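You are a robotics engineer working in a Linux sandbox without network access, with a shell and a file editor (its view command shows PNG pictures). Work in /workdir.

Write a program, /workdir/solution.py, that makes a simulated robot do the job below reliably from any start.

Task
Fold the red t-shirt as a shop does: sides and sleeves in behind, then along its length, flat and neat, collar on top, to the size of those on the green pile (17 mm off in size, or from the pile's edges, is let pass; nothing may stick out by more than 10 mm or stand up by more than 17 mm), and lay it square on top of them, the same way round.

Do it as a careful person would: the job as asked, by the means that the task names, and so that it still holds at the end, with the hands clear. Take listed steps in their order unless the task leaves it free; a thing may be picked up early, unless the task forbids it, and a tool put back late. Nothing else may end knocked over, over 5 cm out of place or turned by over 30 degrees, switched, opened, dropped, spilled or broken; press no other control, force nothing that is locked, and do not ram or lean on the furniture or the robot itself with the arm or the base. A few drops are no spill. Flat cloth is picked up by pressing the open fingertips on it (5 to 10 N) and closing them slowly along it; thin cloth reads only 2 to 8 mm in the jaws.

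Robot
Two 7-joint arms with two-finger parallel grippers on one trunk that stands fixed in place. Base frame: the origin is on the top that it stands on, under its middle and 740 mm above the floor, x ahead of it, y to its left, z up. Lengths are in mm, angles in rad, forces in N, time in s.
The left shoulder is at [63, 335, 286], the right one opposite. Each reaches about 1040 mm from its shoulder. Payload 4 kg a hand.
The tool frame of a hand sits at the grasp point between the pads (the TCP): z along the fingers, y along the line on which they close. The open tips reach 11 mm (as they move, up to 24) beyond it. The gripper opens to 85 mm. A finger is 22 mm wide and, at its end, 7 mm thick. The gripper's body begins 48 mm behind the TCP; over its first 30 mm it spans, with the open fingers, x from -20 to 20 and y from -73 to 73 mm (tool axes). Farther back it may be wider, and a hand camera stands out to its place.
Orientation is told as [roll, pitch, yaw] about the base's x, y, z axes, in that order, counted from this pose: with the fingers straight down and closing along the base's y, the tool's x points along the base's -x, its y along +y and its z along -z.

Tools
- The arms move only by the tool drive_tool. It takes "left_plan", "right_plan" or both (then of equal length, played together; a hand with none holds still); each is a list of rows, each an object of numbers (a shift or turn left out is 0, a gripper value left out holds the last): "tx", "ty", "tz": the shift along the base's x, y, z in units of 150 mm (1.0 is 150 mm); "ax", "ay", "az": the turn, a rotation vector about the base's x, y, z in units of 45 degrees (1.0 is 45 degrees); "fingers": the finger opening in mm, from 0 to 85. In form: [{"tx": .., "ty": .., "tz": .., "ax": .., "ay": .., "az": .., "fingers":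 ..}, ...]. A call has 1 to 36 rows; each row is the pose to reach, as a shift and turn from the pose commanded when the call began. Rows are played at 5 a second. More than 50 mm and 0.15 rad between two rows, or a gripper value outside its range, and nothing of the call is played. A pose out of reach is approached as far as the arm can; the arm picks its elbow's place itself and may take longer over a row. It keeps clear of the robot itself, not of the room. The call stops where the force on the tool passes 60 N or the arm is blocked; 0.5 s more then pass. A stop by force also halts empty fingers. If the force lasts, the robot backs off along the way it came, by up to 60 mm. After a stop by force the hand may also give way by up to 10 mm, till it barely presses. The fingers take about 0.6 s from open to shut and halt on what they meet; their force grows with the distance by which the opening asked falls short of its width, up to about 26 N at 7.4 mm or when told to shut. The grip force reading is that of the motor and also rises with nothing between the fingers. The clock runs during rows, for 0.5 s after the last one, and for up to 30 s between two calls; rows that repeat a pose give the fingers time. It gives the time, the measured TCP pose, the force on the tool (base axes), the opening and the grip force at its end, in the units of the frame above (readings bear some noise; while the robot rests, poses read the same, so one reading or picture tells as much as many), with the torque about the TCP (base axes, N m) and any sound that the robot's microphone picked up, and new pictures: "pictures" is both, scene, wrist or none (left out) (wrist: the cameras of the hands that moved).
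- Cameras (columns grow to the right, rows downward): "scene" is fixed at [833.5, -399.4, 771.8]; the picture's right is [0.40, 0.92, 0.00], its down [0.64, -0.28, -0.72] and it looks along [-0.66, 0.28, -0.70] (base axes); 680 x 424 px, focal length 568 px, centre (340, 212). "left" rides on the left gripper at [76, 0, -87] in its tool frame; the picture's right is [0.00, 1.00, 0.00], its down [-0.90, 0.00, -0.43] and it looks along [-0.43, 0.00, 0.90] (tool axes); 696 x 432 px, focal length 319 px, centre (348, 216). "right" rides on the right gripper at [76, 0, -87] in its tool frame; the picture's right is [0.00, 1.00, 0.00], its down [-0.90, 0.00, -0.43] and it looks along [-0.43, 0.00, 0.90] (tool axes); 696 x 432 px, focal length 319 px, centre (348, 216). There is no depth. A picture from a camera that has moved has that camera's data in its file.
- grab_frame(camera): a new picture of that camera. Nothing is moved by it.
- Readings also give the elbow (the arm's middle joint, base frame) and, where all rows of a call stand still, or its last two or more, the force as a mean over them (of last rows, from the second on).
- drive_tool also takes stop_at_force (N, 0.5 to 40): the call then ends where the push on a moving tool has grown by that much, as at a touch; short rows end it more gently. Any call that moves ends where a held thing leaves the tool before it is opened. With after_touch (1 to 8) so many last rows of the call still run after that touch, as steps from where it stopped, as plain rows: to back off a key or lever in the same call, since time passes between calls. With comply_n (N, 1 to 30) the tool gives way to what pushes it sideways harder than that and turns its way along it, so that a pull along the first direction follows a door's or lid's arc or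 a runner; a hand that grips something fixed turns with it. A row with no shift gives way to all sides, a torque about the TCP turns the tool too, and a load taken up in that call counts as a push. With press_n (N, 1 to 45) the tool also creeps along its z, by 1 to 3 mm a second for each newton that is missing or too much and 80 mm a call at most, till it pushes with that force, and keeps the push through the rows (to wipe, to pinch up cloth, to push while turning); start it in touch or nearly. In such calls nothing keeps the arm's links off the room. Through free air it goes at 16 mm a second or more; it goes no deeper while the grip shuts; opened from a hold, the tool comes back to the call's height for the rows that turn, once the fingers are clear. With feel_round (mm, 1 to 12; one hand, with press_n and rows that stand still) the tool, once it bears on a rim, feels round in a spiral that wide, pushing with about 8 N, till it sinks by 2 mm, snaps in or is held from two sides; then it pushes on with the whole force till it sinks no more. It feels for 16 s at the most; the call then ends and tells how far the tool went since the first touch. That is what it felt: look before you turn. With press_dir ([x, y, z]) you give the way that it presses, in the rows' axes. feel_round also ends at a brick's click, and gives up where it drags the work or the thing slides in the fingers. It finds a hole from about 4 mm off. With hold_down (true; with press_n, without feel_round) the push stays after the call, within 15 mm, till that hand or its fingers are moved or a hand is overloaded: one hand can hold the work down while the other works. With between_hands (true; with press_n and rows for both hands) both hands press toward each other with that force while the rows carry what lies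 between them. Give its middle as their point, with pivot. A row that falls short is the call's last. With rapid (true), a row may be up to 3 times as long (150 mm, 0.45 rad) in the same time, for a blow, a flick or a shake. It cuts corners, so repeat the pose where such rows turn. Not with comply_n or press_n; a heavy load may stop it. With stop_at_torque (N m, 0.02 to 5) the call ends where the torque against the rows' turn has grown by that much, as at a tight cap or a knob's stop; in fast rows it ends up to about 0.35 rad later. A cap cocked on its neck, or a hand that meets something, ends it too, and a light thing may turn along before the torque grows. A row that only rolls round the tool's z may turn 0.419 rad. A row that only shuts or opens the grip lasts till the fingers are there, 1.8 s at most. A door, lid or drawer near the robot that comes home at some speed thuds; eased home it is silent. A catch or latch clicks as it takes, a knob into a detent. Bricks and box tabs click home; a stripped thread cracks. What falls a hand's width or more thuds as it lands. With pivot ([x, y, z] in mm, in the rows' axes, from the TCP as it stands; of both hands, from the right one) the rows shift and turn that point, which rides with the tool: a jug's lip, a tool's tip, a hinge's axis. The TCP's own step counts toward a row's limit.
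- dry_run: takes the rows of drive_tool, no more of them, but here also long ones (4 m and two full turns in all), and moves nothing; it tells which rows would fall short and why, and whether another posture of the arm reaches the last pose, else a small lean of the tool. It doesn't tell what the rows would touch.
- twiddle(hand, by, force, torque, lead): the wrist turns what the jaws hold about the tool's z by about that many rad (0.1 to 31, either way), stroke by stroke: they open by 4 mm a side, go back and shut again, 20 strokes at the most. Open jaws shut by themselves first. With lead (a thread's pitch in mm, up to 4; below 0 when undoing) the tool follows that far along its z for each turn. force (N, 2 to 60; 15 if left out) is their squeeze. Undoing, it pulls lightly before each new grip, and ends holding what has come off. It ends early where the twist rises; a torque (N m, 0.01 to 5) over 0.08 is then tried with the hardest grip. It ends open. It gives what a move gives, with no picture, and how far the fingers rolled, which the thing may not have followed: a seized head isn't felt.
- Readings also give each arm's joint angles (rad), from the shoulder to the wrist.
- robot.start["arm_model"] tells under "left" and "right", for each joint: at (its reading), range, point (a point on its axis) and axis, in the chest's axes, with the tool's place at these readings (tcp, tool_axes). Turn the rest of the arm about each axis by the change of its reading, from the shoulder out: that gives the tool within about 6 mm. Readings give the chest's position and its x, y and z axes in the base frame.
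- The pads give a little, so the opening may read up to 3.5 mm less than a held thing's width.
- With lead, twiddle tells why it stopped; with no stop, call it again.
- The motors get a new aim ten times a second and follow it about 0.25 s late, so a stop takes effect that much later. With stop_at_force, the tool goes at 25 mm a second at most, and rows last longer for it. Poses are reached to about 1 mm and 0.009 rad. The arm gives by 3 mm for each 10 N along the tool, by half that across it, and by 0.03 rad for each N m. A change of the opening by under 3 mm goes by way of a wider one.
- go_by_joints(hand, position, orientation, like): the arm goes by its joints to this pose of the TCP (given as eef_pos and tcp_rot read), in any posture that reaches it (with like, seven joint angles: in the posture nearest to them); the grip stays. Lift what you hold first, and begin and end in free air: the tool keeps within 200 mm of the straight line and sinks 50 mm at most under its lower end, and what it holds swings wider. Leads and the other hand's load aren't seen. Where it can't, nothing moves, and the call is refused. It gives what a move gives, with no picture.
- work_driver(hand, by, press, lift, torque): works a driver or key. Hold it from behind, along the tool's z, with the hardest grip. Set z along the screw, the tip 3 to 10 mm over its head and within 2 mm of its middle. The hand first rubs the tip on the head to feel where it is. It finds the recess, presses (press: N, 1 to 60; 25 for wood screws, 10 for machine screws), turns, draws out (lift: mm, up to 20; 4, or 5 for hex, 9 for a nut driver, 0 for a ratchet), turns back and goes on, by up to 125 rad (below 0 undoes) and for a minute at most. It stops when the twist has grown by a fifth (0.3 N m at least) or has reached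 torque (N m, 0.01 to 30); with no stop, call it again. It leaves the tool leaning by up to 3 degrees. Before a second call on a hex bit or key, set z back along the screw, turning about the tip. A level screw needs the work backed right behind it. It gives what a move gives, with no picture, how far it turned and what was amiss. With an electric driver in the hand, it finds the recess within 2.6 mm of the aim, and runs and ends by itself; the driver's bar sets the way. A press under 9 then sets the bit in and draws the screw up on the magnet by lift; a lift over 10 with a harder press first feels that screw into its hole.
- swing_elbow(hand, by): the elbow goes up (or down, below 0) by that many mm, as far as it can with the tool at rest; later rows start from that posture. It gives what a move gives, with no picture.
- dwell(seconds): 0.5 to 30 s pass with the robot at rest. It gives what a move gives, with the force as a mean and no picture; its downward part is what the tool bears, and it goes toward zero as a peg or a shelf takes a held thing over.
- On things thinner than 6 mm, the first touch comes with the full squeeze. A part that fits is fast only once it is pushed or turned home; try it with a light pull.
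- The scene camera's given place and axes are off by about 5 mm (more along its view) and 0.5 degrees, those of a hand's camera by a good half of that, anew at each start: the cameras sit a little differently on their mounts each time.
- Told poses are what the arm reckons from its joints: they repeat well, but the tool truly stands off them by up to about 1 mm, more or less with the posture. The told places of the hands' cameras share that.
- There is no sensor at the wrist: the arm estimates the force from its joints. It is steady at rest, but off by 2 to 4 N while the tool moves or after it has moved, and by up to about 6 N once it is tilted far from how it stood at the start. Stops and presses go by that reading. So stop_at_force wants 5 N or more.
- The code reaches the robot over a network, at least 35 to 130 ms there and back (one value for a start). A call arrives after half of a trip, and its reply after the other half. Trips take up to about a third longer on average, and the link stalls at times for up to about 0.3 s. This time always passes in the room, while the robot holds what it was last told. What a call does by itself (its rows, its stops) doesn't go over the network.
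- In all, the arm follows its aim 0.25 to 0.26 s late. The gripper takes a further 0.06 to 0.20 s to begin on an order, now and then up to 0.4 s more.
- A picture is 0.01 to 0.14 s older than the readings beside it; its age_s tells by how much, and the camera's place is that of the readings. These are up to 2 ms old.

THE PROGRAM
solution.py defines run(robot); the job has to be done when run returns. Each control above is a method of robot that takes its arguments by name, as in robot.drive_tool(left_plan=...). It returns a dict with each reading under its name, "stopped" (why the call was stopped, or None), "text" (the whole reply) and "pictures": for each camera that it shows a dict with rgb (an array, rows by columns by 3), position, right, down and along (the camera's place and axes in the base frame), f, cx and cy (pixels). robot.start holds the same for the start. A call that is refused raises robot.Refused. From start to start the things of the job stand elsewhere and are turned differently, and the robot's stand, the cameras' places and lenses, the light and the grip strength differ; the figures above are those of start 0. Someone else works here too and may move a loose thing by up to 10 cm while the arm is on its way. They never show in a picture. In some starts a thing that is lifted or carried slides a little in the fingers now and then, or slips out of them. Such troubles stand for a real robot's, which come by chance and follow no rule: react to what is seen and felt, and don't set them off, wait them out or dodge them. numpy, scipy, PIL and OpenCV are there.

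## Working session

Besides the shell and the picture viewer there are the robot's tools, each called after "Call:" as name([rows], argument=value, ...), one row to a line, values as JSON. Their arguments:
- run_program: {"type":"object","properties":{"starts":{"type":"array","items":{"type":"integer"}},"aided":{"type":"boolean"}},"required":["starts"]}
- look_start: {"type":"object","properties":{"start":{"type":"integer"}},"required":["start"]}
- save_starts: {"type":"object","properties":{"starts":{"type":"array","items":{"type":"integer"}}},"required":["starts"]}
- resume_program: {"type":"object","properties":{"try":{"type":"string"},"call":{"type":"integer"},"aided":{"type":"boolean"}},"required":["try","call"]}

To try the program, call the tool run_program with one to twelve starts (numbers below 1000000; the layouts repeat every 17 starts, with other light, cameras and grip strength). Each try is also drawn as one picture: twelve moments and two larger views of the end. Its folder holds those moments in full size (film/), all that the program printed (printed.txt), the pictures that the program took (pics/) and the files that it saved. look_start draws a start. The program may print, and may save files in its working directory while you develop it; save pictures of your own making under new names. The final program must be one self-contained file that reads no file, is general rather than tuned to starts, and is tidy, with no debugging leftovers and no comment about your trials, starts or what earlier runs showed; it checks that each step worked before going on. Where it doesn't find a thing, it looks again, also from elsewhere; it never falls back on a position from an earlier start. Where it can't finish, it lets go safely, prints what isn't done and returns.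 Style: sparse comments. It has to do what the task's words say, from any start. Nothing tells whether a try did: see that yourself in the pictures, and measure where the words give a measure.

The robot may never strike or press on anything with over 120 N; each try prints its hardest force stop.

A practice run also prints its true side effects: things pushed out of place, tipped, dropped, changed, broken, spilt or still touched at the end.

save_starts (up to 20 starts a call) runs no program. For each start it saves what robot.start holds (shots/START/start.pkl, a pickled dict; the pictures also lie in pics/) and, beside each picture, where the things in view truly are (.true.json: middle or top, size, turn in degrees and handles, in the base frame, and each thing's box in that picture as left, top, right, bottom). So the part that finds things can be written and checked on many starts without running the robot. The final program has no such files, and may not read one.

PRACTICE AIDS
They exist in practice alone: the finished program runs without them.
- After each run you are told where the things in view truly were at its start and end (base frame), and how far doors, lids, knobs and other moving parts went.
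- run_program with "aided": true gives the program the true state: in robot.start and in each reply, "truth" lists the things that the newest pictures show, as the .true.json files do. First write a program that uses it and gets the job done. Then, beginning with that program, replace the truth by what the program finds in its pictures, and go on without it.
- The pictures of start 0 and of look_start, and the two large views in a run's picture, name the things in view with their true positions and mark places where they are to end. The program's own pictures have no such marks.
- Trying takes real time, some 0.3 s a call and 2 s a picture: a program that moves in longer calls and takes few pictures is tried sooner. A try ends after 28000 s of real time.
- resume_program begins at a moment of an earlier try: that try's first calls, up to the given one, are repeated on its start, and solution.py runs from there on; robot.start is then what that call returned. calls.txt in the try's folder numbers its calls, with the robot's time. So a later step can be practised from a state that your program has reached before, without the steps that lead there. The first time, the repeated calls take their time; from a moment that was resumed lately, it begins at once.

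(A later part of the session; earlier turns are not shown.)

```bash
cd /workdir/dev; cat p1_motion.py
```

```text
"""Spreads a crumpled t-shirt, folds it as a shop does and lays it on the pile."""
import itertools

import cv2
import numpy as np
from scipy import ndimage, optimize
from scipy.spatial.transform import Rotation

HANDS = ("left", "right")
DOWN = np.diag([-1.0, 1.0, -1.0])
TIP = 24.0                          # shut fingertips beyond the TCP
ROOM_LEFT, ROOM_BACK = 430.0, -190.0  # the arms stay inside these planes
STEP, TURN = 47.0, 8.0              # mm and degrees in one row
JOINT_STEP = 0.165                  # rad in one row
CLEAR = 130.0                       # fingertip height for free travel


class Trouble(Exception):
    """A step did not work; the job goes on from a fresh look."""


class OutOfReach(Trouble):
    """The arms cannot do a step where the cloth lies."""


class Spoilt(Trouble):
    """A fold is not good enough; the shirt has to be spread again."""


# ---------------------------------------------------------------- geometry

def unit(deg):
    return np.array([np.cos(np.radians(deg)), np.sin(np.radians(deg))])


def heading(v):
    return np.degrees(np.arctan2(v[1], v[0]))


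def nearest(deg, to, period=360.0):
    return to + (deg - to + period / 2) % period - period / 2


def norm(v):
    return np.linalg.norm(v, axis=-1)


def spin(vector):
    """Rotation matrices for rotation vectors."""
    vector = np.array(vector, float)
    return Rotation.from_rotvec(vector.reshape(-1, 3)).as_matrix().reshape(vector.shape + (3,))


def pose(xy, z, yaw, lean=(0.0, 0.0), width=0.0):
    """Fingertip point, yaw, lean (degrees, the way the fingers point) and opening."""
    return np.array([xy[0], xy[1], z, yaw, lean[0], lean[1], width], float)


def tilt(lean):
    return spin(np.radians(lean) @ [[0, -1, 0], [1, 0, 0]])


def tool(p):
    """The TCP and the tool's axes at poses."""
    axes = tilt(p[..., 4:6]) @ spin(np.radians(p[..., 3:4]) * (0, 0, 1)) @ DOWN
    return p[..., :3] - TIP * axes[..., 2], axes


def changed(p, xy=None, z=None, yaw=None, lean=None, width=None):
    p = p.copy()
    for where, value in ((slice(0, 2), xy), (2, z), (3, yaw), (slice(4, 6), lean), (6, width)):
        if value is not None:
            p[where] = value
    return p


def rows_through(start, marks):
    """Rows for the hands from `start` through marks, each {hand: pose} with an optional "rows" or "step"."""
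    rows = {h: [] for h in start}
    last = dict(start)
    for mark in marks:
        goal = {h: mark.get(h, last[h]) for h in start}
        n = mark.get("rows", 1)
        for h in start:
            shift = norm(tool(goal[h])[0] - tool(last[h])[0])
            n = max(n, shift / mark.get("step", STEP), norm(goal[h][3:6] - last[h][3:6]) / TURN)
        n = int(np.ceil(n - 1e-6))
        for h in start:
            rows[h] += [last[h] + (goal[h] - last[h]) * (i + 1) / n for i in range(n)]
        last = goal
    return rows


# ---------------------------------------------------------------- arms

class Arm:
    """Kinematics and a ball model of one arm."""
    LINKS = ((0, 1, (0.25, 0.5, 0.75), 52), (0, 1, (1.0,), 70), (1, 2, (0.25, 0.5, 0.75), 52), (1, 2, (1.0,), 58),
             (2, 3, (0.18, 0.36, 0.54, 0.7), 47))
    ON_TOOL = np.array([[68, 0, -90, 27], [52, 0, -160, 44], [-42, 0, -95, 24], [0, 30, -45, 28], [0, -30, -45, 28], [0, 0, 0, 22]], float)

    def __init__(self, start, hand):
        model = start["arm_model"][hand]
        chest = np.array(start["chest position"])
        self.at, self.limit = np.array(model["at"]), np.array(model["range"])
        self.points = np.array(model["point"]) + chest
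        self.axes = np.array(model["axis"]) / norm(np.array(model["axis"]))[:, None]
        self.tcp, self.tool_axes = np.array(model["tcp"]) + chest, np.array(model["tool_axes"]).T
        tcp, self.upright, points, axes = self.forward(np.zeros(7))
        self.sign = np.sign(axes[:, 1] + axes[:, 2])
        self.shoulder = np.r_[points[0, :2], points[1, 2]]
        self.upper, self.fore, self.hand = np.diff([points[1, 2], points[3, 2], points[5, 2], tcp[2]])

    def forward(self, q):
        """The TCP, the tool's axes and the joints' points and axes, for one posture or many."""
        spins = spin((q - self.at)[..., None] * self.axes)
        turn, shift, points, axes = np.broadcast_to(np.eye(3), q.shape[:-1] + (3, 3)), 0, [], []
        for j, (point, axis) in enumerate(zip(self.points, self.axes)):
            points.append(turn @ point + shift)
            axes.append(turn @ axis)
            turn = turn @ spins[..., j, :, :]
            shift = points[-1] - turn @ point
        return turn @ self.tcp + shift, turn @ self.tool_axes, np.stack(points, -2), np.stack(axes, -2)

    def solve(self, q, poses, good):
        """The least joint motion from postures q to the poses, as the arm itself moves, and which of them get there."""
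        goal, goal_axes = tool(poses)
        for _ in range(14):
            tcp, frame, points, axes = self.forward(q)
            d = goal_axes @ frame.swapaxes(1, 2)
            miss = np.c_[(goal - tcp) / 300, (d - d.swapaxes(1, 2))[:, (2, 0, 1), (1, 2, 0)] / 2]
            off = good & (np.abs(miss).max(1) > 3e-3)
            if not off.any():
                break
            jac = np.concatenate([np.cross(axes, tcp[:, None] - points) / 300, axes], 2)
            move = (jac @ np.linalg.solve(jac.swapaxes(1, 2) @ jac + 1e-3 * np.eye(6), miss[..., None]))[..., 0]
            q = q + off[:, None] * move / np.maximum(1, np.abs(move).max(1, keepdims=True) / 0.3)
        return q, good & ~off

    def follow(self, q, paths, parts):
        """The postures that the arm passes along paths, with each leg cut in so many parts, and which paths it can do."""
        legs = [a + (b - a) * (k + 1) / parts for a, b in zip(paths.swapaxes(0, 1), paths.swapaxes(0, 1)[1:]) for k in range(parts)]
        qs, good = [], np.ones(len(q), bool)
        for poses in [paths[:, 0]] + legs:
            q, good = self.solve(q, poses, good)
            qs.append(q)
        return np.stack(qs, 1), good

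    def posture(self, p, swivel):
        """Joint angles at pose p with the elbow `swivel` degrees off its highest place."""
        tcp, frame = tool(p)
        reach = tcp - self.hand * frame[:, 2] - self.shoulder
        far = norm(reach)
        along = (far ** 2 + self.upper ** 2 - self.fore ** 2) / (2 * far)
        if abs(along) >= self.upper:
            return None
        reach /= far
        up = np.array([0, 0, 1]) - reach[2] * reach
        up = spin(reach * np.radians(swivel)) @ up / norm(up)
        elbow = along * reach + np.sqrt(self.upper ** 2 - along ** 2) * up
        u, v = elbow / self.upper, (far * reach - elbow) / self.fore
        hinge = np.cross(u, v) / norm(np.cross(u, v))

        def joints(m):
            a, b, c = np.arctan2(m[1, 2], m[0, 2]), np.arccos(np.clip(m[2, 2], -1, 1)), np.arctan2(m[2, 1], -m[2, 0])
            return np.array([a, b, c]), np.array([a - np.pi * np.sign(a), -b, c - np.pi * np.sign(c)])

        first = min(joints(np.c_[np.cross(hinge, u), hinge, u]), key=lambda j: abs(j[0]) + abs(j[2]))
        last = min(joints(np.c_[np.cross(hinge, v), hinge, v].T @ frame @ self.upright.T), key=lambda j: abs(j[0]))
        return self.sign * np.r_[first, np.arccos(u @ v), last]

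    def balls(self, q):
        tcp, frame, points, _ = self.forward(q)
        knots = (points[..., 1, :], points[..., 3, :], points[..., 5, :], tcp)
        centres = [knots[a] + t * (knots[b] - knots[a]) for a, b, ts, _ in self.LINKS for t in ts] + [tcp + frame @ ball[:3] for ball in self.ON_TOOL]
        radii = [r for _, _, ts, r in self.LINKS for _ in ts] + list(self.ON_TOOL[:, 3])
        return np.stack([np.concatenate([c, np.full_like(c[..., :1], r)], -1) for c, r in zip(centres, radii)], -2)

    def column(self):
        return np.array([[*self.shoulder[:2], z, r] for z, r in ((20, 48), (80, 48), (140, 48), (200, 52), (280, 66))])

    def slack(self, q):
        """Room left in the joints, in mm-like units."""
        return 300 * (np.minimum(q - self.limit[:, 0], self.limit[:, 1] - q).min() - 0.05)


def gap(a, b):
    """Least distance between two sets of balls, row by row."""
    return (norm(a[..., :, None, :3] - b[..., None, :, :3]) - a[..., :, None, 3] - b[..., None, :, 3]).min()


class Rig:
    """Both arms: plans postures that keep clear of the room and of each other, and plays rows."""

    def __init__(self, robot):
        self.robot, self.reply = robot, robot.start
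        self.arm = {h: Arm(robot.start, h) for h in HANDS}
        mast = [[0, 0, 40, 55], [-60, 0, 70, 45]] + [[0, 0, z, 22] for z in range(100, 1000, 40)]
        self.trunk = np.vstack([mast] + [a.column() for a in self.arm.values()])
        self.pose = {h: self.measured(h) for h in HANDS}

    def joints(self, hand):
        return np.array(self.reply[hand + "_joint angles"], float)

    def width(self, hand):
        return self.reply[hand + "_width"]

    def measured(self, hand, like=None):
        frame = Rotation.from_euler("xyz", self.reply[hand + "_tcp_rot"]).as_matrix() @ DOWN
        lean = np.degrees(np.arccos(np.clip(-frame[2, 2], -1, 1))) * unit(heading(frame[:, 2]))
        yaw = heading((tilt(lean).T @ frame @ DOWN)[:, 0])
        tip = np.array(self.reply[hand + "_eef_pos"]) + TIP * frame[:, 2]
        if like is None:
            return pose(tip, tip[2], yaw, lean, min(85, self.width(hand)))
        return pose(tip, tip[2], nearest(yaw, like[3]), lean, like[6])

    def reachable(self, hand, p, along=None, stretch=700):
        """p with the nearest lean (changed only along that heading, if given) that suits the arm's elbow and wrist."""
        arm, steps = self.arm[hand], np.arange(-90, 91, 2.0)
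        extra = np.stack(np.meshgrid(steps, steps), -1).reshape(-1, 2) if along is None else steps[:, None] * unit(along)
        lean = p[4:6] + extra
        size = np.radians(norm(lean))
        way = np.c_[np.radians(lean) * np.sinc(size / np.pi)[:, None], -np.cos(size)]
        wrist = p[:3] - (arm.hand + TIP) * way - arm.shoulder
        far = norm(wrist)[:, None]
        up = (0, 0, 1) - wrist * wrist[:, 2:] / far ** 2
        part = np.clip((far ** 2 + arm.upper ** 2 - arm.fore ** 2) / (2 * far), -arm.upper, arm.upper)
        fore = wrist * (1 - part / far) - np.sqrt(arm.upper ** 2 - part ** 2) * up / norm(up)[:, None]
        good = ((far[:, 0] > 276) & (far[:, 0] < stretch) & (size < np.radians(56)) & ((fore * way).sum(1) > -0.25 * arm.fore)
                & (wrist[:, :2] @ unit(heading(p[:2] - arm.shoulder[:2])) > 120))
        return changed(p, lean=lean[np.argmin(norm(extra) + 1e3 * ~good)])

    def room(self, hand, qs):
        """Balls along a run of postures, and the least clearance to joint ends, walls and trunk."""
        balls = self.arm[hand].balls(qs)
        return balls, min(self.arm[hand].slack(qs) + 10, gap(balls[:, 2:], self.trunk[None]),
                          (ROOM_LEFT - balls[:, 1:, 1] - balls[:, 1:, 3]).min(), (balls[..., 0] - balls[..., 3] - ROOM_BACK).min())

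    def runs(self, hand, paths, fixed):
        """The best few ways to do one of the paths: clearance, cost, index of the path, first posture and balls."""
        arm, now = self.arm[hand], self.joints(hand)
        starts = [(i, swivel, now if fixed else arm.posture(path[0], swivel)) for i, path in enumerate(paths)
                  for swivel in ((0,) if fixed else (0, -10, 10, -20, 20, -36, 36, -55, 55))]
        starts, found = [s for s in starts if s[2] is not None], []
        if starts:
            q, along = np.array([s[2] for s in starts]), np.array([paths[s[0]] for s in starts])
            (coarse, good), (fine, sure) = arm.follow(q, along, 3), arm.follow(q, along, 6)
            for k in np.flatnonzero(good & sure):
                (i, swivel, _), qs = starts[k], fine[k, ::2]
                balls, clear = self.room(hand, qs)
                wander, twist = max(np.abs(coarse[k, -1] - qs[-1]).max() - 0.15, 0), np.maximum(np.abs(qs[:, (0, 2)]) - 1.5, 0).max()
                found.append((clear - 60 * wander, 0.12 * abs(swivel) + 1.5 * np.abs(qs[0] - now).max() + 2 * i + 25 * twist, i, qs[0], balls))
        return sorted(found, key=lambda f: f[1] - min(f[0], 40))[:8]

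    def choose(self, options, fixed=()):
        """For each hand one of its paths (all equally long) and a first posture, with the most clearance.

        Hands in `fixed` keep their present posture. Returns the clearance and {hand: (index of the path, posture)}.
        """
        best = (-1e9, -1e9, None)
        for combo in itertools.product(*(self.runs(h, paths, h in fixed) for h, paths in options.items())):
            clear = min(f[0] for f in combo)
            if len(combo) == 2:
                clear = min(clear, gap(combo[0][4], combo[1][4]) + 10)
            score = min(clear, 12) * 5 + min(clear, 40) - sum(f[1] for f in combo)
            if score > best[0]:
                best = (score, clear, {h: f[2:4] for h, f in zip(options, combo)})
        return best[1:]

    def play(self, rows, pictures=None):
        """Plays rows; raises Trouble where the robot stops or falls short."""
        count = len(next(iter(rows.values())))
        for first in range(0, count, 36):
            call = {}
            for hand in rows:
                tcp0, frame0 = tool(self.pose[hand])
                plan = []
                for i, p in enumerate(rows[hand][first:first + 36]):
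                    tcp, frame = tool(p)
                    shift = (tcp - tcp0) / 150
                    turn = Rotation.from_matrix(frame @ frame0.T).as_rotvec() / (np.pi / 4)
                    plan.append(dict(zip(("tx", "ty", "tz", "ax", "ay", "az", "fingers"), map(float, np.r_[shift, turn, np.clip(p[6], 0, 85)]))))
                call[hand + "_plan"] = plan
                self.pose[hand] = p.copy()
            if pictures and first + 36 >= count:
                call["pictures"] = pictures
            self.reply = self.robot.drive_tool(**call)
            self.settle(rows)
        return self.reply

    def settle(self, hands):
        short = False
        for hand in hands:
            now = self.measured(hand, self.pose[hand])
            off = norm(now[:3] - self.pose[hand][:3]) > 14 or norm(now[3:6] - self.pose[hand][3:6]) > 5
            if off or self.reply["stopped"]:
                self.pose[hand], short = now, True
        if short:
            raise Trouble("a move fell short: %s" % self.reply["stopped"])

    def move(self, *marks, pictures=None):
        hands = [h for h in HANDS if any(h in m for m in marks)]
        return self.play(self.paced(rows_through({h: self.pose[h] for h in hands}, marks)), pictures)

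    def paced(self, rows):
        """Splits the rows in which a joint would run so fast that the arm swings its elbow to help it."""
        paths = {h: np.array([self.pose[h]] + rows[h]) for h in rows}
        steps = np.max([np.abs(np.diff(self.arm[h].follow(self.joints(h)[None], p[None], 1)[0][0], axis=0)).max(1) for h, p in paths.items()], 0)
        parts = np.clip(np.ceil(steps / JOINT_STEP), 1, 3).astype(int)
        return {h: [a + (b - a) * (k + 1) / n for a, b, n in zip(p, p[1:], parts) for k in range(n)] for h, p in paths.items()}

    def swing_clearance(self, hand, q0, q1, other):
        balls, clear = self.room(hand, np.linspace(q0, q1, 11)[1:])
        low = (balls[:, -1, 2] - 90).min()
        return min(clear, low, gap(balls, other[None]))

    def travel(self, goals):
        """Takes empty hands by their joints to {hand: (pose, posture)}, in an order and by ways that are clear."""
        low = {h: self.reachable(h, changed(self.pose[h], z=CLEAR)) for h in goals if self.pose[h][2] < CLEAR - 15}
        if low:
            self.move(low)
        now = {h: self.joints(h) for h in HANDS}
        plans = []
        for order in itertools.permutations(goals):
            for via in itertools.chain(*(itertools.combinations(order, n) for n in range(len(order) + 1))):
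                legs = [(h, *self.rest(h)) for h in via] + [(h, *goals[h]) for h in order]
                q, clear = dict(now), 25.0
                for hand, _, to in legs:
                    other = other_hand(hand)
                    clear = min(clear, self.swing_clearance(hand, q[hand], to, self.arm[other].balls(q[other])))
                    q[hand] = to
                plans.append((min(clear, 5) * 10 + clear - 25 * len(via), legs))
                if clear > 5 and not via:
                    break
        for hand, p, q in max(plans, key=lambda plan: plan[0])[1]:
            self.swing(hand, p, q)

    def swing(self, hand, p, q):
        if np.abs(q - self.joints(hand)).max() > 0.03:
            tcp, frame = tool(p)
            try:
                self.reply = self.robot.go_by_joints(hand=hand, position=tcp.tolist(), like=q.tolist(),
                                                     orientation=Rotation.from_matrix(frame @ DOWN).as_euler("xyz").tolist())
            except self.robot.Refused as why:
                raise Trouble("no way for the %s arm: %s" % (hand, why))
            self.pose[hand] = changed(p, width=self.pose[hand][6])
            self.settle([hand])
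        else:
            self.pose[hand][3] = nearest(self.pose[hand][3], p[3])

    def rest(self, hand):
        """A pose and posture out of the other arm's way."""
        p = pose((520, 190), 300, 150) if hand == "left" else pose((440, -500), 280, 180)
        return p, self.arm[hand].posture(p, 0)


def other_hand(hand):
    return HANDS[hand == "left"]
```

```bash
cd /workdir/dev; cat p2_see.py
```

```text
# ---------------------------------------------------------------- pictures

ORIGIN = np.array([-60, -700])      # base x, y of a map's first row and column; 1 mm a cell
SHAPE = (700, 1160)
# One open finger as the hand's camera sees it, in focal lengths from the picture's middle
FINGER = np.array([(0.30, 0.11), (0.50, 0.11), (0.52, 0.28), (0.56, 0.37), (0.86, 0.38), (1.5, 0.55), (1.5, 0.8),
                   (0.0, 0.8), (0.0, 0.59), (0.36, 0.59), (0.39, 0.50), (0.29, 0.25)])


def project(picture, points):
    v = np.asarray(points, float) - picture["position"]
    depth = np.maximum(v @ np.asarray(picture["along"]), 1e-3)
    return (picture["cx"] + picture["f"] * (v @ np.asarray(picture["right"])) / depth,
            picture["cy"] + picture["f"] * (v @ np.asarray(picture["down"])) / depth, depth)


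def hidden_by(picture, balls, width):
    """The pixels that the robot itself covers."""
    hidden = np.zeros(picture["rgb"].shape[:2], np.uint8)
    for u, v, depth, r in zip(*project(picture, balls[:, :3]), balls[:, 3]):
        if depth > r and abs(u) + abs(v) < 4000:
            cv2.circle(hidden, (int(u), int(v)), int(1.1 * picture["f"] * r / depth), 1, -1)
    finger = np.maximum(FINGER - (0.0044 * (85 - width), 0.0008 * (85 - width)), 0)
    for side in (-1, 1):
        cv2.fillPoly(hidden, [(finger * (side, 1) * picture["f"] + (picture["cx"], picture["cy"])).astype(np.int32)], 1)
    return hidden


def cells(mask):
    return np.argwhere(mask) + ORIGIN


def value_at(grid, points):
    index = np.clip(np.round(points - ORIGIN).astype(int), 0, np.array(SHAPE) - 1)
    return grid[index[..., 0], index[..., 1]]


def filled(polygon):
    return cv2.fillPoly(np.zeros(SHAPE, np.uint8), [np.round(polygon - ORIGIN)[:, ::-1].astype(np.int32)], 1).astype(bool)


def largest(mask):
    count, labels, stats, _ = cv2.connectedComponentsWithStats(mask.astype(np.uint8))
    return labels == 1 + np.argmax(stats[1:, 4]) if count > 1 else mask.astype(bool)


def grown(mask, radius):
    return cv2.distanceTransform((~mask).astype(np.uint8), cv2.DIST_L2, 5) <= radius


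def opened(mask, radius):
    return grown(~grown(~mask, radius), radius)


def with_print(mask):
    """A folded shirt's mask with the deep notch filled that a print over its fold leaves in it."""
    if not mask.any():
        return mask
    gaps = filled(cv2.convexHull(cells(mask).astype(np.float32))[:, 0]) & ~mask
    return ndimage.binary_fill_holes(mask | gaps & grown(largest(opened(gaps, 13)), 45))


def resampled(loop, step):
    """Evenly spaced points along a closed line that runs anticlockwise, and their outward normals."""
    loop = np.vstack([loop, loop[:1]]).astype(float)
    run = np.r_[0, np.cumsum(norm(np.diff(loop, axis=0)))]
    at = np.linspace(0, run[-1], max(8, int(run[-1] / step)), endpoint=False)
    points = np.c_[np.interp(at, run, loop[:, 0]), np.interp(at, run, loop[:, 1])]
    way = np.roll(points, -1, 0) - np.roll(points, 1, 0)
    return points, way[:, ::-1] * (1, -1) / np.maximum(norm(way), 1e-6)[:, None]


def border(mask, step=4):
    loops = cv2.findContours(mask.astype(np.uint8), cv2.RETR_EXTERNAL, cv2.CHAIN_APPROX_NONE)[0]
    loop = max(loops, key=len)[:, 0, ::-1] + ORIGIN
    return resampled(ndimage.gaussian_filter1d(loop.astype(float), 2, axis=0, mode="wrap"), step)


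class Map:
    """A picture laid out on the level plane at height z."""

    def __init__(self, picture, z, hidden):
        self.picture, self.z, self.hidden = picture, z, hidden
        x, y = np.meshgrid(*(o + np.arange(n) for o, n in zip(ORIGIN, SHAPE)), indexing="ij")
        u, v, _ = project(picture, np.stack([x, y, np.full(SHAPE, z)], -1))
        u, v = (np.clip(w - 0.5, -9, 2000).astype(np.float32) for w in (u, v))
        rgb = cv2.GaussianBlur(np.asarray(picture["rgb"], np.float32), (0, 0), 0.7)
        self.rgb = cv2.remap(rgb, u, v, cv2.INTER_LINEAR)
        self.seen = cv2.remap(1 - hidden, u, v, cv2.INTER_NEAREST).astype(bool)

    def red(self):
        r, g, b = self.rgb.transpose(2, 0, 1)
        return (r > 1.5 * g + 4) & (r > 1.45 * b + 4) & (g - b < 0.25 * (r - b))

    def green(self):
        r, g, b = self.rgb.transpose(2, 0, 1)
        return (g > 1.3 * r + 3) & (g > 1.08 * b + 2)

    def white(self):
        return self.rgb.min(2) > 0.6 * self.rgb.max(2) + 10

    def shirt(self):
        return ndimage.binary_fill_holes(largest(opened(self.red(), 2)))

    def pile(self):
        return with_print(largest(opened(self.green(), 3)))


# ---------------------------------------------------------------- outlines

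class Frame:
    """A place on the table and a turn in degrees; u runs across a shirt, v from its collar on."""

    def __init__(self, origin, turn):
        self.origin, self.turn = np.asarray(origin, float), turn
        self.axes = np.array([unit(turn), unit(turn + 90)])

    def out(self, local):
        return self.origin + np.asarray(local, float) @ self.axes

    def into(self, points):
        return (np.asarray(points, float) - self.origin) @ self.axes.T

    def at(self, u, v, turn=0.0):
        return Frame(self.out((u, v)), self.turn + turn)


class Outline:
    """A symmetric shape that can be laid on the border of a mask, as far as that shows it."""

    def __init__(self, half):
        half = np.array(half, float)
        self.points, self.normals = resampled(np.vstack([half, half[-2:0:-1] * (-1, 1)]), 6)
        self.area = cv2.contourArea(self.points.astype(np.float32))

    def matched(self, frame, points, normals):
        """For each of its points the nearest border point that faces the same way, and its distance."""
        apart = norm(frame.out(self.points)[:, None] - points[None]) + 1e3 * (self.normals @ frame.axes @ normals.T < 0.6)
        return apart.argmin(1), apart.min(1)

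    def refined(self, frame, points, normals, weight):
        for reach in (25, 20, 15, 12, 10, 8, 8):
            index, off = self.matched(frame, points, normals)
            w = np.sqrt(weight / (1 + (off / reach) ** 4))
            arm, n = self.points @ frame.axes, self.normals @ frame.axes
            rows = np.c_[n, (arm[:, 0] * n[:, 1] - arm[:, 1] * n[:, 0]) / 200] * w[:, None]
            miss = ((points[index] - frame.out(self.points)) * n).sum(1) * w
            step = np.linalg.solve(rows.T @ rows + 0.2 * np.eye(3), rows.T @ miss)
            frame = Frame(frame.origin + step[:2], frame.turn + np.degrees(step[2] / 200))
        return frame

    def guesses(self, points, normals, centre, weight):
        middle, found = weight @ self.points / weight.sum(), []
        for turn in range(0, 360, 5):
            axes = Frame((0, 0), turn).axes
            i, j = np.nonzero(self.normals @ axes @ normals.T > 0.93)
            votes = np.histogram2d(*(points[j] - (self.points[i] - middle) @ axes - centre).T, 100, [(-400, 400)] * 2, weights=weight[i])[0]
            votes = ndimage.gaussian_filter(votes, 0.9)
            best = np.array(np.unravel_index(votes.argmax(), votes.shape))
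            found.append((votes.max(), Frame(centre + 8 * best - 396 - middle @ axes, turn)))
        peaks = [g for k, g in enumerate(found) if g[0] >= max(found[k - 1][0], found[(k + 1) % 72][0])]
        return [frame for _, frame in sorted(peaks, key=lambda g: -g[0])[:6]]

    def fit(self, mask, seen, weight=1.0, near=None):
        """The frame that fits best, and each point's distance from the border (nan where it is out of sight)."""
        weight = weight * np.ones(len(self.points))
        points, normals = border(mask)
        clear = value_at(seen, points + 5 * normals)
        points, normals, body = points[clear], normals[clear], cells(mask)[::97]
        if len(points) < 10:
            raise Trouble("too little of an outline is in sight")
        fits = []
        for frame in [near] if near else self.guesses(points, normals, body.mean(0), weight):
            frame = self.refined(frame, points, normals, weight)
            off = self.matched(frame, points, normals)[1]
            outside = 1 - value_at(grown(filled(frame.out(self.points)), 15), body).mean()
            fits.append((weight @ np.exp(-(off / 10) ** 2) / weight.sum() - 1.5 * outside, frame, off))
        _, frame, off = max(fits, key=lambda f: f[0])
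        return frame, np.where(value_at(seen, frame.out(self.points + 5 * self.normals)), off, np.nan)


LENGTH, BODY = 436.0, 157.0             # the flat shirt's length and half its width
PACKET_WIDTH, PACKET_LENGTH, PILE_TOP = 189.0, 229.0, 42.0
SHIRT = Outline([(0, 15), (24, 13), (51, 0), (60, 8), (136, 42), (243, 108), (199, 190), (BODY + 2, 176), (BODY, LENGTH), (0, LENGTH)])
PACKET = Outline([(0, 17), (24, 14), (49, 4), (58, 13), (89, 26), (88, 208), (82, 220), (40, 223), (0, 223)])
U, V = np.abs(SHIRT.points[:, 0]), SHIRT.points[:, 1]
NECK, TOP, HEM, SLEEVES = (U < 66) & (V < 40), (U < 150) & (V < 60), V > LENGTH - 105, (U > 150) & (V < 200)


def share(off, part, within):
    """The share of a part of the outline that lies that near the border."""
    off = off[part & ~np.isnan(off)]
    return (off < within).sum() / max(len(off), 0.7 * part.sum())


def tip_of(mask, score):
    """The point of the mask that scores highest, and the way it points."""
    points = cells(mask)
    tip = points[np.argmax(score(points))]
    way = tip - points[norm(points - tip) < 45].mean(0)
    return tip.astype(float), way / max(norm(way), 1e-6)


class Shirt:
    """What one look shows of the red shirt."""

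    def __init__(self, view):
        self.view, self.mask = view, view.shirt()
        self.area = self.mask.sum() / SHIRT.area
        self.face_up = (self.mask & view.white()).sum() > 400
        self.border = border(self.mask, 2)[0] if self.mask.any() else np.zeros((1, 2))

    def fit(self, weight, near=None):
        return SHIRT.fit(self.mask, self.view.seen, weight, near)

    def on_border(self, point):
        return self.border[norm(self.border - point).argmin()]

    def across(self, frame, axis, at, within=6):
        """Where the line u = at (axis 0) or v = at (axis 1) enters and leaves the shirt."""
        local = frame.into(self.border)
        line = local[np.abs(local[:, axis] - at) < within, 1 - axis]
        if len(line) < 2:
            raise Trouble("the shirt does not lie as it should")
        return line.min(), line.max()

    def corner(self, near, way):
        return tip_of(self.mask, lambda p: p @ way - 1e3 * (norm(p - near) > 40))[0]


def drift(mask, view, spot, reach=22, size=50):
    """How far the cloth round a spot lies in a near view from where the mask has it; None if it is not there."""
    grid = np.stack(np.meshgrid(*[np.arange(-size - reach, size + reach + 1)] * 2, indexing="ij"), -1) + spot
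    inner = grid[reach:-reach, reach:-reach]
    now, seen = (value_at(m, inner).astype(np.float32) for m in (view.red() | view.white() & grown(mask, 3), view.seen))
    if seen.mean() < 0.15:
        return np.zeros(2)
    wrong = cv2.matchTemplate(value_at(mask, grid).astype(np.float32), now, cv2.TM_SQDIFF, mask=seen) / seen.sum()
    shifts = reach - np.stack(np.indices(wrong.shape), -1)
    best = np.unravel_index((wrong + 0.0015 * norm(shifts)).argmin(), wrong.shape)
    return shifts[best].astype(float) if wrong[best] < 0.13 and np.abs(shifts[best]).max() < reach else None
```

```bash
cd /workdir/dev; cat p3_hands.py p4_spread.py
```

```text
# ---------------------------------------------------------------- handling cloth

SIDE = {"left": -1, "right": 1}


class Hands(Rig):
    """Looks, pinches, carries and lets go."""

    pile = None
    lifted = False

    def ground(self, spot):
        """The height of what lies under a spot."""
        on_pile = self.pile and (np.abs(self.pile.into(spot) - (0, PACKET_LENGTH / 2)) < (PACKET_WIDTH / 2 + 25, PACKET_LENGTH / 2 + 25)).all()
        return PILE_TOP + 4 if on_pile else 0.0

    def best_of(self, choices, enough=3):
        """The first of the choices that leaves the arms enough room, else the one that leaves the most."""
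        tried = []
        for options in choices:
            tried.append((self.plan(options)[0], options))
            if tried[-1][0] >= enough:
                break
        print("choices", np.array([t[0] for t in tried]))
        return max(tried, key=lambda t: t[0])[1]

    def approach(self, options, fixed=(), view_of=None):
        """Chooses among the paths and takes the free hands to their beginning; an idle hand stays or gets out of the way."""
        clear, paths, goals = self.plan(options, fixed, view_of)
        print("approach clear %.0f" % clear)
        if clear < -12:
            raise OutOfReach("the arms have no room there")
        self.travel(goals)
        return paths

    def plan(self, options, fixed=(), view_of=None):
        n = len(next(iter(options.values()))[0])
        idle = [h for h in HANDS if h not in options]
        trial = dict(options, **{h: [[self.pose[h]] * n] for h in idle})
        clear, chosen = self.choose(trial, list(fixed) + idle)
        if idle and idle[0] not in fixed:
            balls = self.arm[idle[0]].balls(self.joints(idle[0]))
            if clear < 25 or view_of is not None and (norm(balls[:, :2] - view_of) - balls[:, 3] < 330 - 0.3 * balls[:, 2]).any():
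                trial[idle.pop()] = [[self.rest(other_hand(*options))[0]] * n]
                clear, chosen = self.choose(trial, fixed)
        if chosen is None:
            return -1e9, None, {}
        paths = {h: trial[h][chosen[h][0]] for h in trial}
        return clear, {h: paths[h] for h in options}, {h: (paths[h][0], chosen[h][1]) for h in paths if h not in fixed and h not in idle}

    def seen_by(self, hand, z):
        picture = self.reply["pictures"][hand]
        balls = [self.arm[h].balls(self.joints(h))[:4 if h == hand else None] for h in HANDS]
        return Map(picture, z, hidden_by(picture, np.vstack(balls + [self.trunk]), self.pose[hand][6]))

    def look(self, hand, xy, z, yaws=(180,), plane=4.0, fixed=()):
        """A view straight down from the hand's camera at this place and height."""
        paths = [[self.reachable(hand, pose(xy + 34 * unit(yaw), z - 130, yaw, -20 * unit(yaw), 85))] for yaw in yaws]
        self.approach({hand: paths}, fixed, np.add(xy, (35, 0)))
        self.move({hand: changed(self.pose[hand], width=85), "rows": 1 if self.width(hand) > 80 else 5}, pictures="wrist")
        return self.seen_by(hand, plane)

    def grip(self, hand, spot, z, yaw, width, lean=(0, 0), shift=(0, 0)):
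        """The poses over a spot, open on it and shut; the hand goes by `shift` as it closes."""
        down = self.reachable(hand, pose(spot, z, yaw, lean, width), yaw, 720)
        return [self.reachable(hand, changed(down, z=CLEAR), yaw, 720), down, changed(down, xy=spot + shift, z=z + 2, width=0)]

    def aim(self, paths, mask, upto=3, together=False, rough=False):
        """Comes down over the pinches and shifts the paths, up to that pose, to where the cloth lies seen from near."""
        over = {h: changed(p[1], z=p[1][2] + 55) for h, p in paths.items()}
        self.move(over, over, pictures="wrist")
        offs = {h: drift(mask, self.seen_by(h, p[1][2] + 4), p[1][:2]) for h, p in paths.items()}
        print("drift", offs)
        if any(off is None for off in offs.values()):
            if rough:
                return
            raise Trouble("the shirt is no longer where it was seen")
        for hand, path in paths.items():
            off = np.mean(list(offs.values()), 0) if together else offs[hand]
            path[1:upto] = [changed(p, xy=p[:2] + off) for p in path[1:upto]]

    def pinch(self, paths, least=0.8):
        """Presses the open fingertips on the cloth and closes them slowly along it."""
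        def closing(part, lift=0):
            poses = {h: p[1] + part * (p[2] - p[1]) for h, p in paths.items()}
            return {h: changed(p, z=p[2] - 1 + lift) for h, p in poses.items()}

        self.move(closing(0, 11), closing(0), closing(0), *(closing(part) for part in (0.18, 0.36, 0.54, 0.72, 1)), closing(1, 1))
        self.check_hold(paths, least)

    def check_hold(self, hands, least=0.8):
        for hand in hands:
            if self.width(hand) < least:
                raise Trouble("too little cloth in the %s hand" % hand)

    def carry(self, paths, first, last=None, step=STEP, rest=0):
        self.lifted = True
        marks = [{h: changed(p, width=0) for h, p in zip(paths, poses)} for poses in list(zip(*paths.values()))[first:last]]
        self.move(*({**mark, "step": step} for mark in marks), *marks[-1:] * rest)
        self.check_hold(paths)

    def release(self, hands, width=36):
        at = {h: self.pose[h] for h in hands}
        back = {h: changed(p, xy=p[:2] - 40 * tool(p)[1][:2, 2], z=p[2] + 45, width=width) for h, p in at.items()}
        self.move({**{h: changed(p, z=p[2] + 1, width=width) for h, p in at.items()}, "rows": 2},
                  {**{h: changed(p, z=p[2] + 2, width=width) for h, p in at.items()}, "rows": 2}, back,
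                  {h: self.reachable(h, changed(p, z=max(CLEAR, p[2]), width=85)) for h, p in back.items()})

    def pat(self, hand, spots, low, closing):
        """Presses the fingertips down to this height at each spot in turn."""
        leans = np.clip((spots[:, 1] - 250) / 5, 0, 20)
        stations = [(spots[0], CLEAR, leans[0])] + [(spot, low + lean / 8, lean) for spot, lean in zip(spots, leans)]
        over, *downs = self.approach({hand: [[self.reachable(hand, pose(xy, z, yaw, (0, lean), 24)) for xy, z, lean in stations]
                                             for yaw in yaws_for(closing)]})[hand]
        poses = [over] + [changed(p, z=p[2] + lift) for p in downs for lift in (44, 44, 9, 0, 0, 44)] + [changed(downs[-1], z=CLEAR + low)]
        self.move(*({hand: p} for p in poses))

    def put_down(self):
        """Lowers cloth that is held high, well inside the table's edge."""
        hands = [h for h in HANDS if self.pose[h][6] < 20 and self.width(h) > 0.8 and self.pose[h][2] > 100]
        if hands:
            shift = (min(0, 350 - np.mean([self.pose[h][0] for h in hands])), 0)
            paths = {h: [[self.pose[h], self.reachable(h, changed(self.pose[h], xy=self.pose[h][:2] + shift, z=95))]] for h in hands}
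            self.carry(self.approach(paths, hands), 1)

    def open_hands(self, empty_only=False):
        busy = [h for h in HANDS if self.pose[h][6] < 20 or self.pose[h][2] < CLEAR - 15]
        hands = [h for h in busy if not empty_only or self.width(h) <= 0.8]
        if hands:
            self.release(hands)

    def let_go(self):
        for step in (lambda: self.open_hands(True), self.put_down, self.open_hands):
            try:
                step()
            except Trouble as trouble:
                print("Letting go:", trouble)


def yaws_for(closing):
    """The hand's yaws at which the fingers close along this heading."""
    first = nearest(closing + 90, 180, 180)
    return first, first - 180, first + 180


# ---------------------------------------------------------------- spreading

FLAT = Frame((362, -458), 12)           # where the shirt is spread face up, to be folded
TURNED = Frame((250, -22), 195)         # where it is spread the other way round, on the way there
TURNING_PLACE = np.array([345.0, -170.0])


def in_reach(points, front=492):
    """Where a hand can come down clear of the robot's bases, the table's edge and the things beside it."""
    bases = np.array([(0, 0), (63, 335), (63, -335)])
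    return (points[..., 0] < front) & (points[..., 0] > 60) & (np.abs(points[..., 1] + 55) < 430) & (norm(points[..., None, :] - bases).min(-1) > 135)


class Spreader(Hands):
    def survey(self):
        """Finds the red shirt, and looks at it from where all of it is in sight."""
        found = []
        for xy in ((275, -200), (365, -330), (365, 40), (275, -200)):
            view = self.look("right", xy, 640)
            shirt = Shirt(view)
            if shirt.area > 0.06:
                if self.ground(cells(shirt.mask).mean(0)):
                    shirt = Shirt(Map(view.picture, PILE_TOP + 18, view.hidden))
                found.append((value_at(shirt.view.seen, shirt.border + 6 * border(shirt.mask, 2)[1]).mean(), shirt))
                if found[-1][0] > 0.9:
                    break
        if not found:
            raise Trouble("the red shirt is not in sight")
        return max(found, key=lambda f: f[0])[1]

    def laying(self, grips, span, hang, goal):
        """Paths that lift the cloth at two grips (place, closing heading), turn it until the left hand stands along
        the goal's u, and draw it out on the table against the goal's v until the hands' middle is at the goal."""
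        line = grips["left"][0] - grips["right"][0]
        middle, angle = grips["right"][0] + line / 2, nearest(heading(line), 90)
        stations = [(middle + t * (TURNING_PLACE - middle), z * (hang + 50), angle + s * (goal.turn - angle), 0)
                    for t, z, s in ((0.1, 0.15, 0), (0.6, 0.6, 0.1), (1, 1, 0.3), (1, 1, 0.55), (1, 1, 0.8), (1, 1, 1))]
        stations += [(goal.out((0, back)), z, goal.turn, lean) for back, z, lean in
                     ((hang + 55, hang + 55, 10), (hang - 40, hang - 35, 25), (0.6 * hang, 0.58 * hang, 25), (0.3 * hang, 0.27 * hang, 25), (30, 22, 25), (0, 12, 25))]
        return {hand: [self.grip(hand, spot, self.ground(spot), yaw, 40) +
                       [self.reachable(hand, pose(c - SIDE[hand] * span / 2 * unit(a), z, yaw + a - angle, lean * goal.axes[1])) for c, z, a, lean in stations]
                       for yaw in yaws_for(closing)] for hand, (spot, closing) in grips.items()}

    def lay(self, shirt, spots, closing, span, hang, goal):
        """Lifts the shirt at two spots and lays it out, face up if the arms can; the left hand on spots[1] keeps the same face up."""
        if not in_reach(np.array(list(spots.values())), 503).all():
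            raise OutOfReach("the cloth lies too near an edge")
        flips = (1, -1) if shirt.face_up else (-1, 1)
        paths = self.approach(self.best_of((self.laying({h: (spots[-f * SIDE[h]], closing) for h in HANDS}, span, hang, goal) for f in flips), -3))
        self.aim(paths, shirt.mask)
        self.pinch(paths)
        self.carry(paths, 3, 10, rest=5)
        self.carry(paths, 10)
        self.release(HANDS)

    def by_shoulders(self, shirt, frame):
        spots = {s: shirt.on_border(frame.out((s * 125, 37))) + 8 * frame.axes[1] for s in (-1, 1)}
        self.lay(shirt, spots, frame.turn + 90, np.clip(norm(spots[1] - spots[-1]), 238, 256), LENGTH - 58, FLAT.at(0, 52))

    def by_hem(self, shirt, frame):
        spots = {-s: shirt.corner(frame.out((s * BODY, LENGTH)), (s, 1) @ frame.axes) - (14 * s, 16) @ frame.axes for s in (-1, 1)}
        self.lay(shirt, spots, frame.turn, norm(spots[1] - spots[-1]) - 2, LENGTH - 32, TURNED.at(0, LENGTH - 21, -180))

    def spreading(self, hand, yaw, span):
        return [self.reachable(hand, pose((x, -195 - SIDE[hand] * span / 2), z, yaw, (0, lean * SIDE[hand])))
                for x, z, lean in ((400, 300, 20), (455, 370, 20), (440, 290, 20), (320, 170, 10), (200, 45, 0))]

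    def lining(self, tip, way):
        """Paths for the right hand that hang the shirt from this tip and draw it out in a line."""
        spot, paths = tip - 18 * way, []
        z = self.ground(spot)
        for yaw in yaws_for(heading(way) + 90):
            end = nearest(90, yaw + nearest(-90 - heading(way), 0), 180)
            for end in (end, end - 180, end + 180):
                line = (pose(spot + 0.15 * ((380, -150) - spot), z + 140, yaw), pose((340, -45), 490, end, (0, 20)),
                        pose((345, -70), 400, end, (0, 20)), pose((400, -490), 35, end, (0, 15)))
                paths.append(self.grip("right", spot, z, yaw, 44) + [self.reachable("right", p) for p in line] + self.spreading("right", end, 440))
        return {"right": paths}

    def by_far_ends(self, shirt, attempt):
        """Hangs the heap from a tip and draws it out in a line, then spreads it between that tip and the line's far end.

        Each further attempt begins at another side of the cloth.
        """
        mask = opened(shirt.mask, 5)
        middle = cells(mask).mean(0)
        ways = [unit((110, 0, 110, -90, 180)[(k - 1) % 5]) if k else None for k in range(attempt, attempt + 6)]
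        tips = (tip_of(mask, lambda p: (norm(p - middle) if way is None else (p - middle) @ way) - 1e3 * ~in_reach(p)) for way in ways)
        paths = self.approach(self.best_of((self.lining(*tip) for tip in tips), -3))
        self.aim(paths, shirt.mask, rough=True)
        self.pinch(paths)
        self.carry(paths, 3, 7)
        held = self.pose["right"]
        mask = self.look("left", (424, -90), 410, yaws=(180, 90), fixed=["right"]).shirt()
        if mask.sum() < 2000:
            raise Trouble("the line of cloth is not in sight")
        tip, way = tip_of(mask, lambda p: norm(p - held[:2]) - 1e3 * ~in_reach(p))
        spot = tip - 18 * way
        span, z = norm(np.r_[spot, 0] - held[:3]) + 5, self.ground(spot)
        if span < 260:
            raise Trouble("the cloth did not draw out")
        left = [self.grip("left", spot, z, yaw, 44) + [self.reachable("left", pose(spot, z + 60, yaw), yaw)] +
                self.spreading("left", nearest(90, yaw, 180), span) for yaw in yaws_for(heading(way) + 90)]
        paths = self.approach({"left": left, "right": [[held] * 3 + [changed(held, z=70)] + self.spreading("right", held[3], span)]}, ["right"])
        self.aim({"left": paths["left"]}, mask, rough=True)
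        self.pinch({"left": paths["left"]})
        self.carry(paths, 3)
        self.release(HANDS)
```

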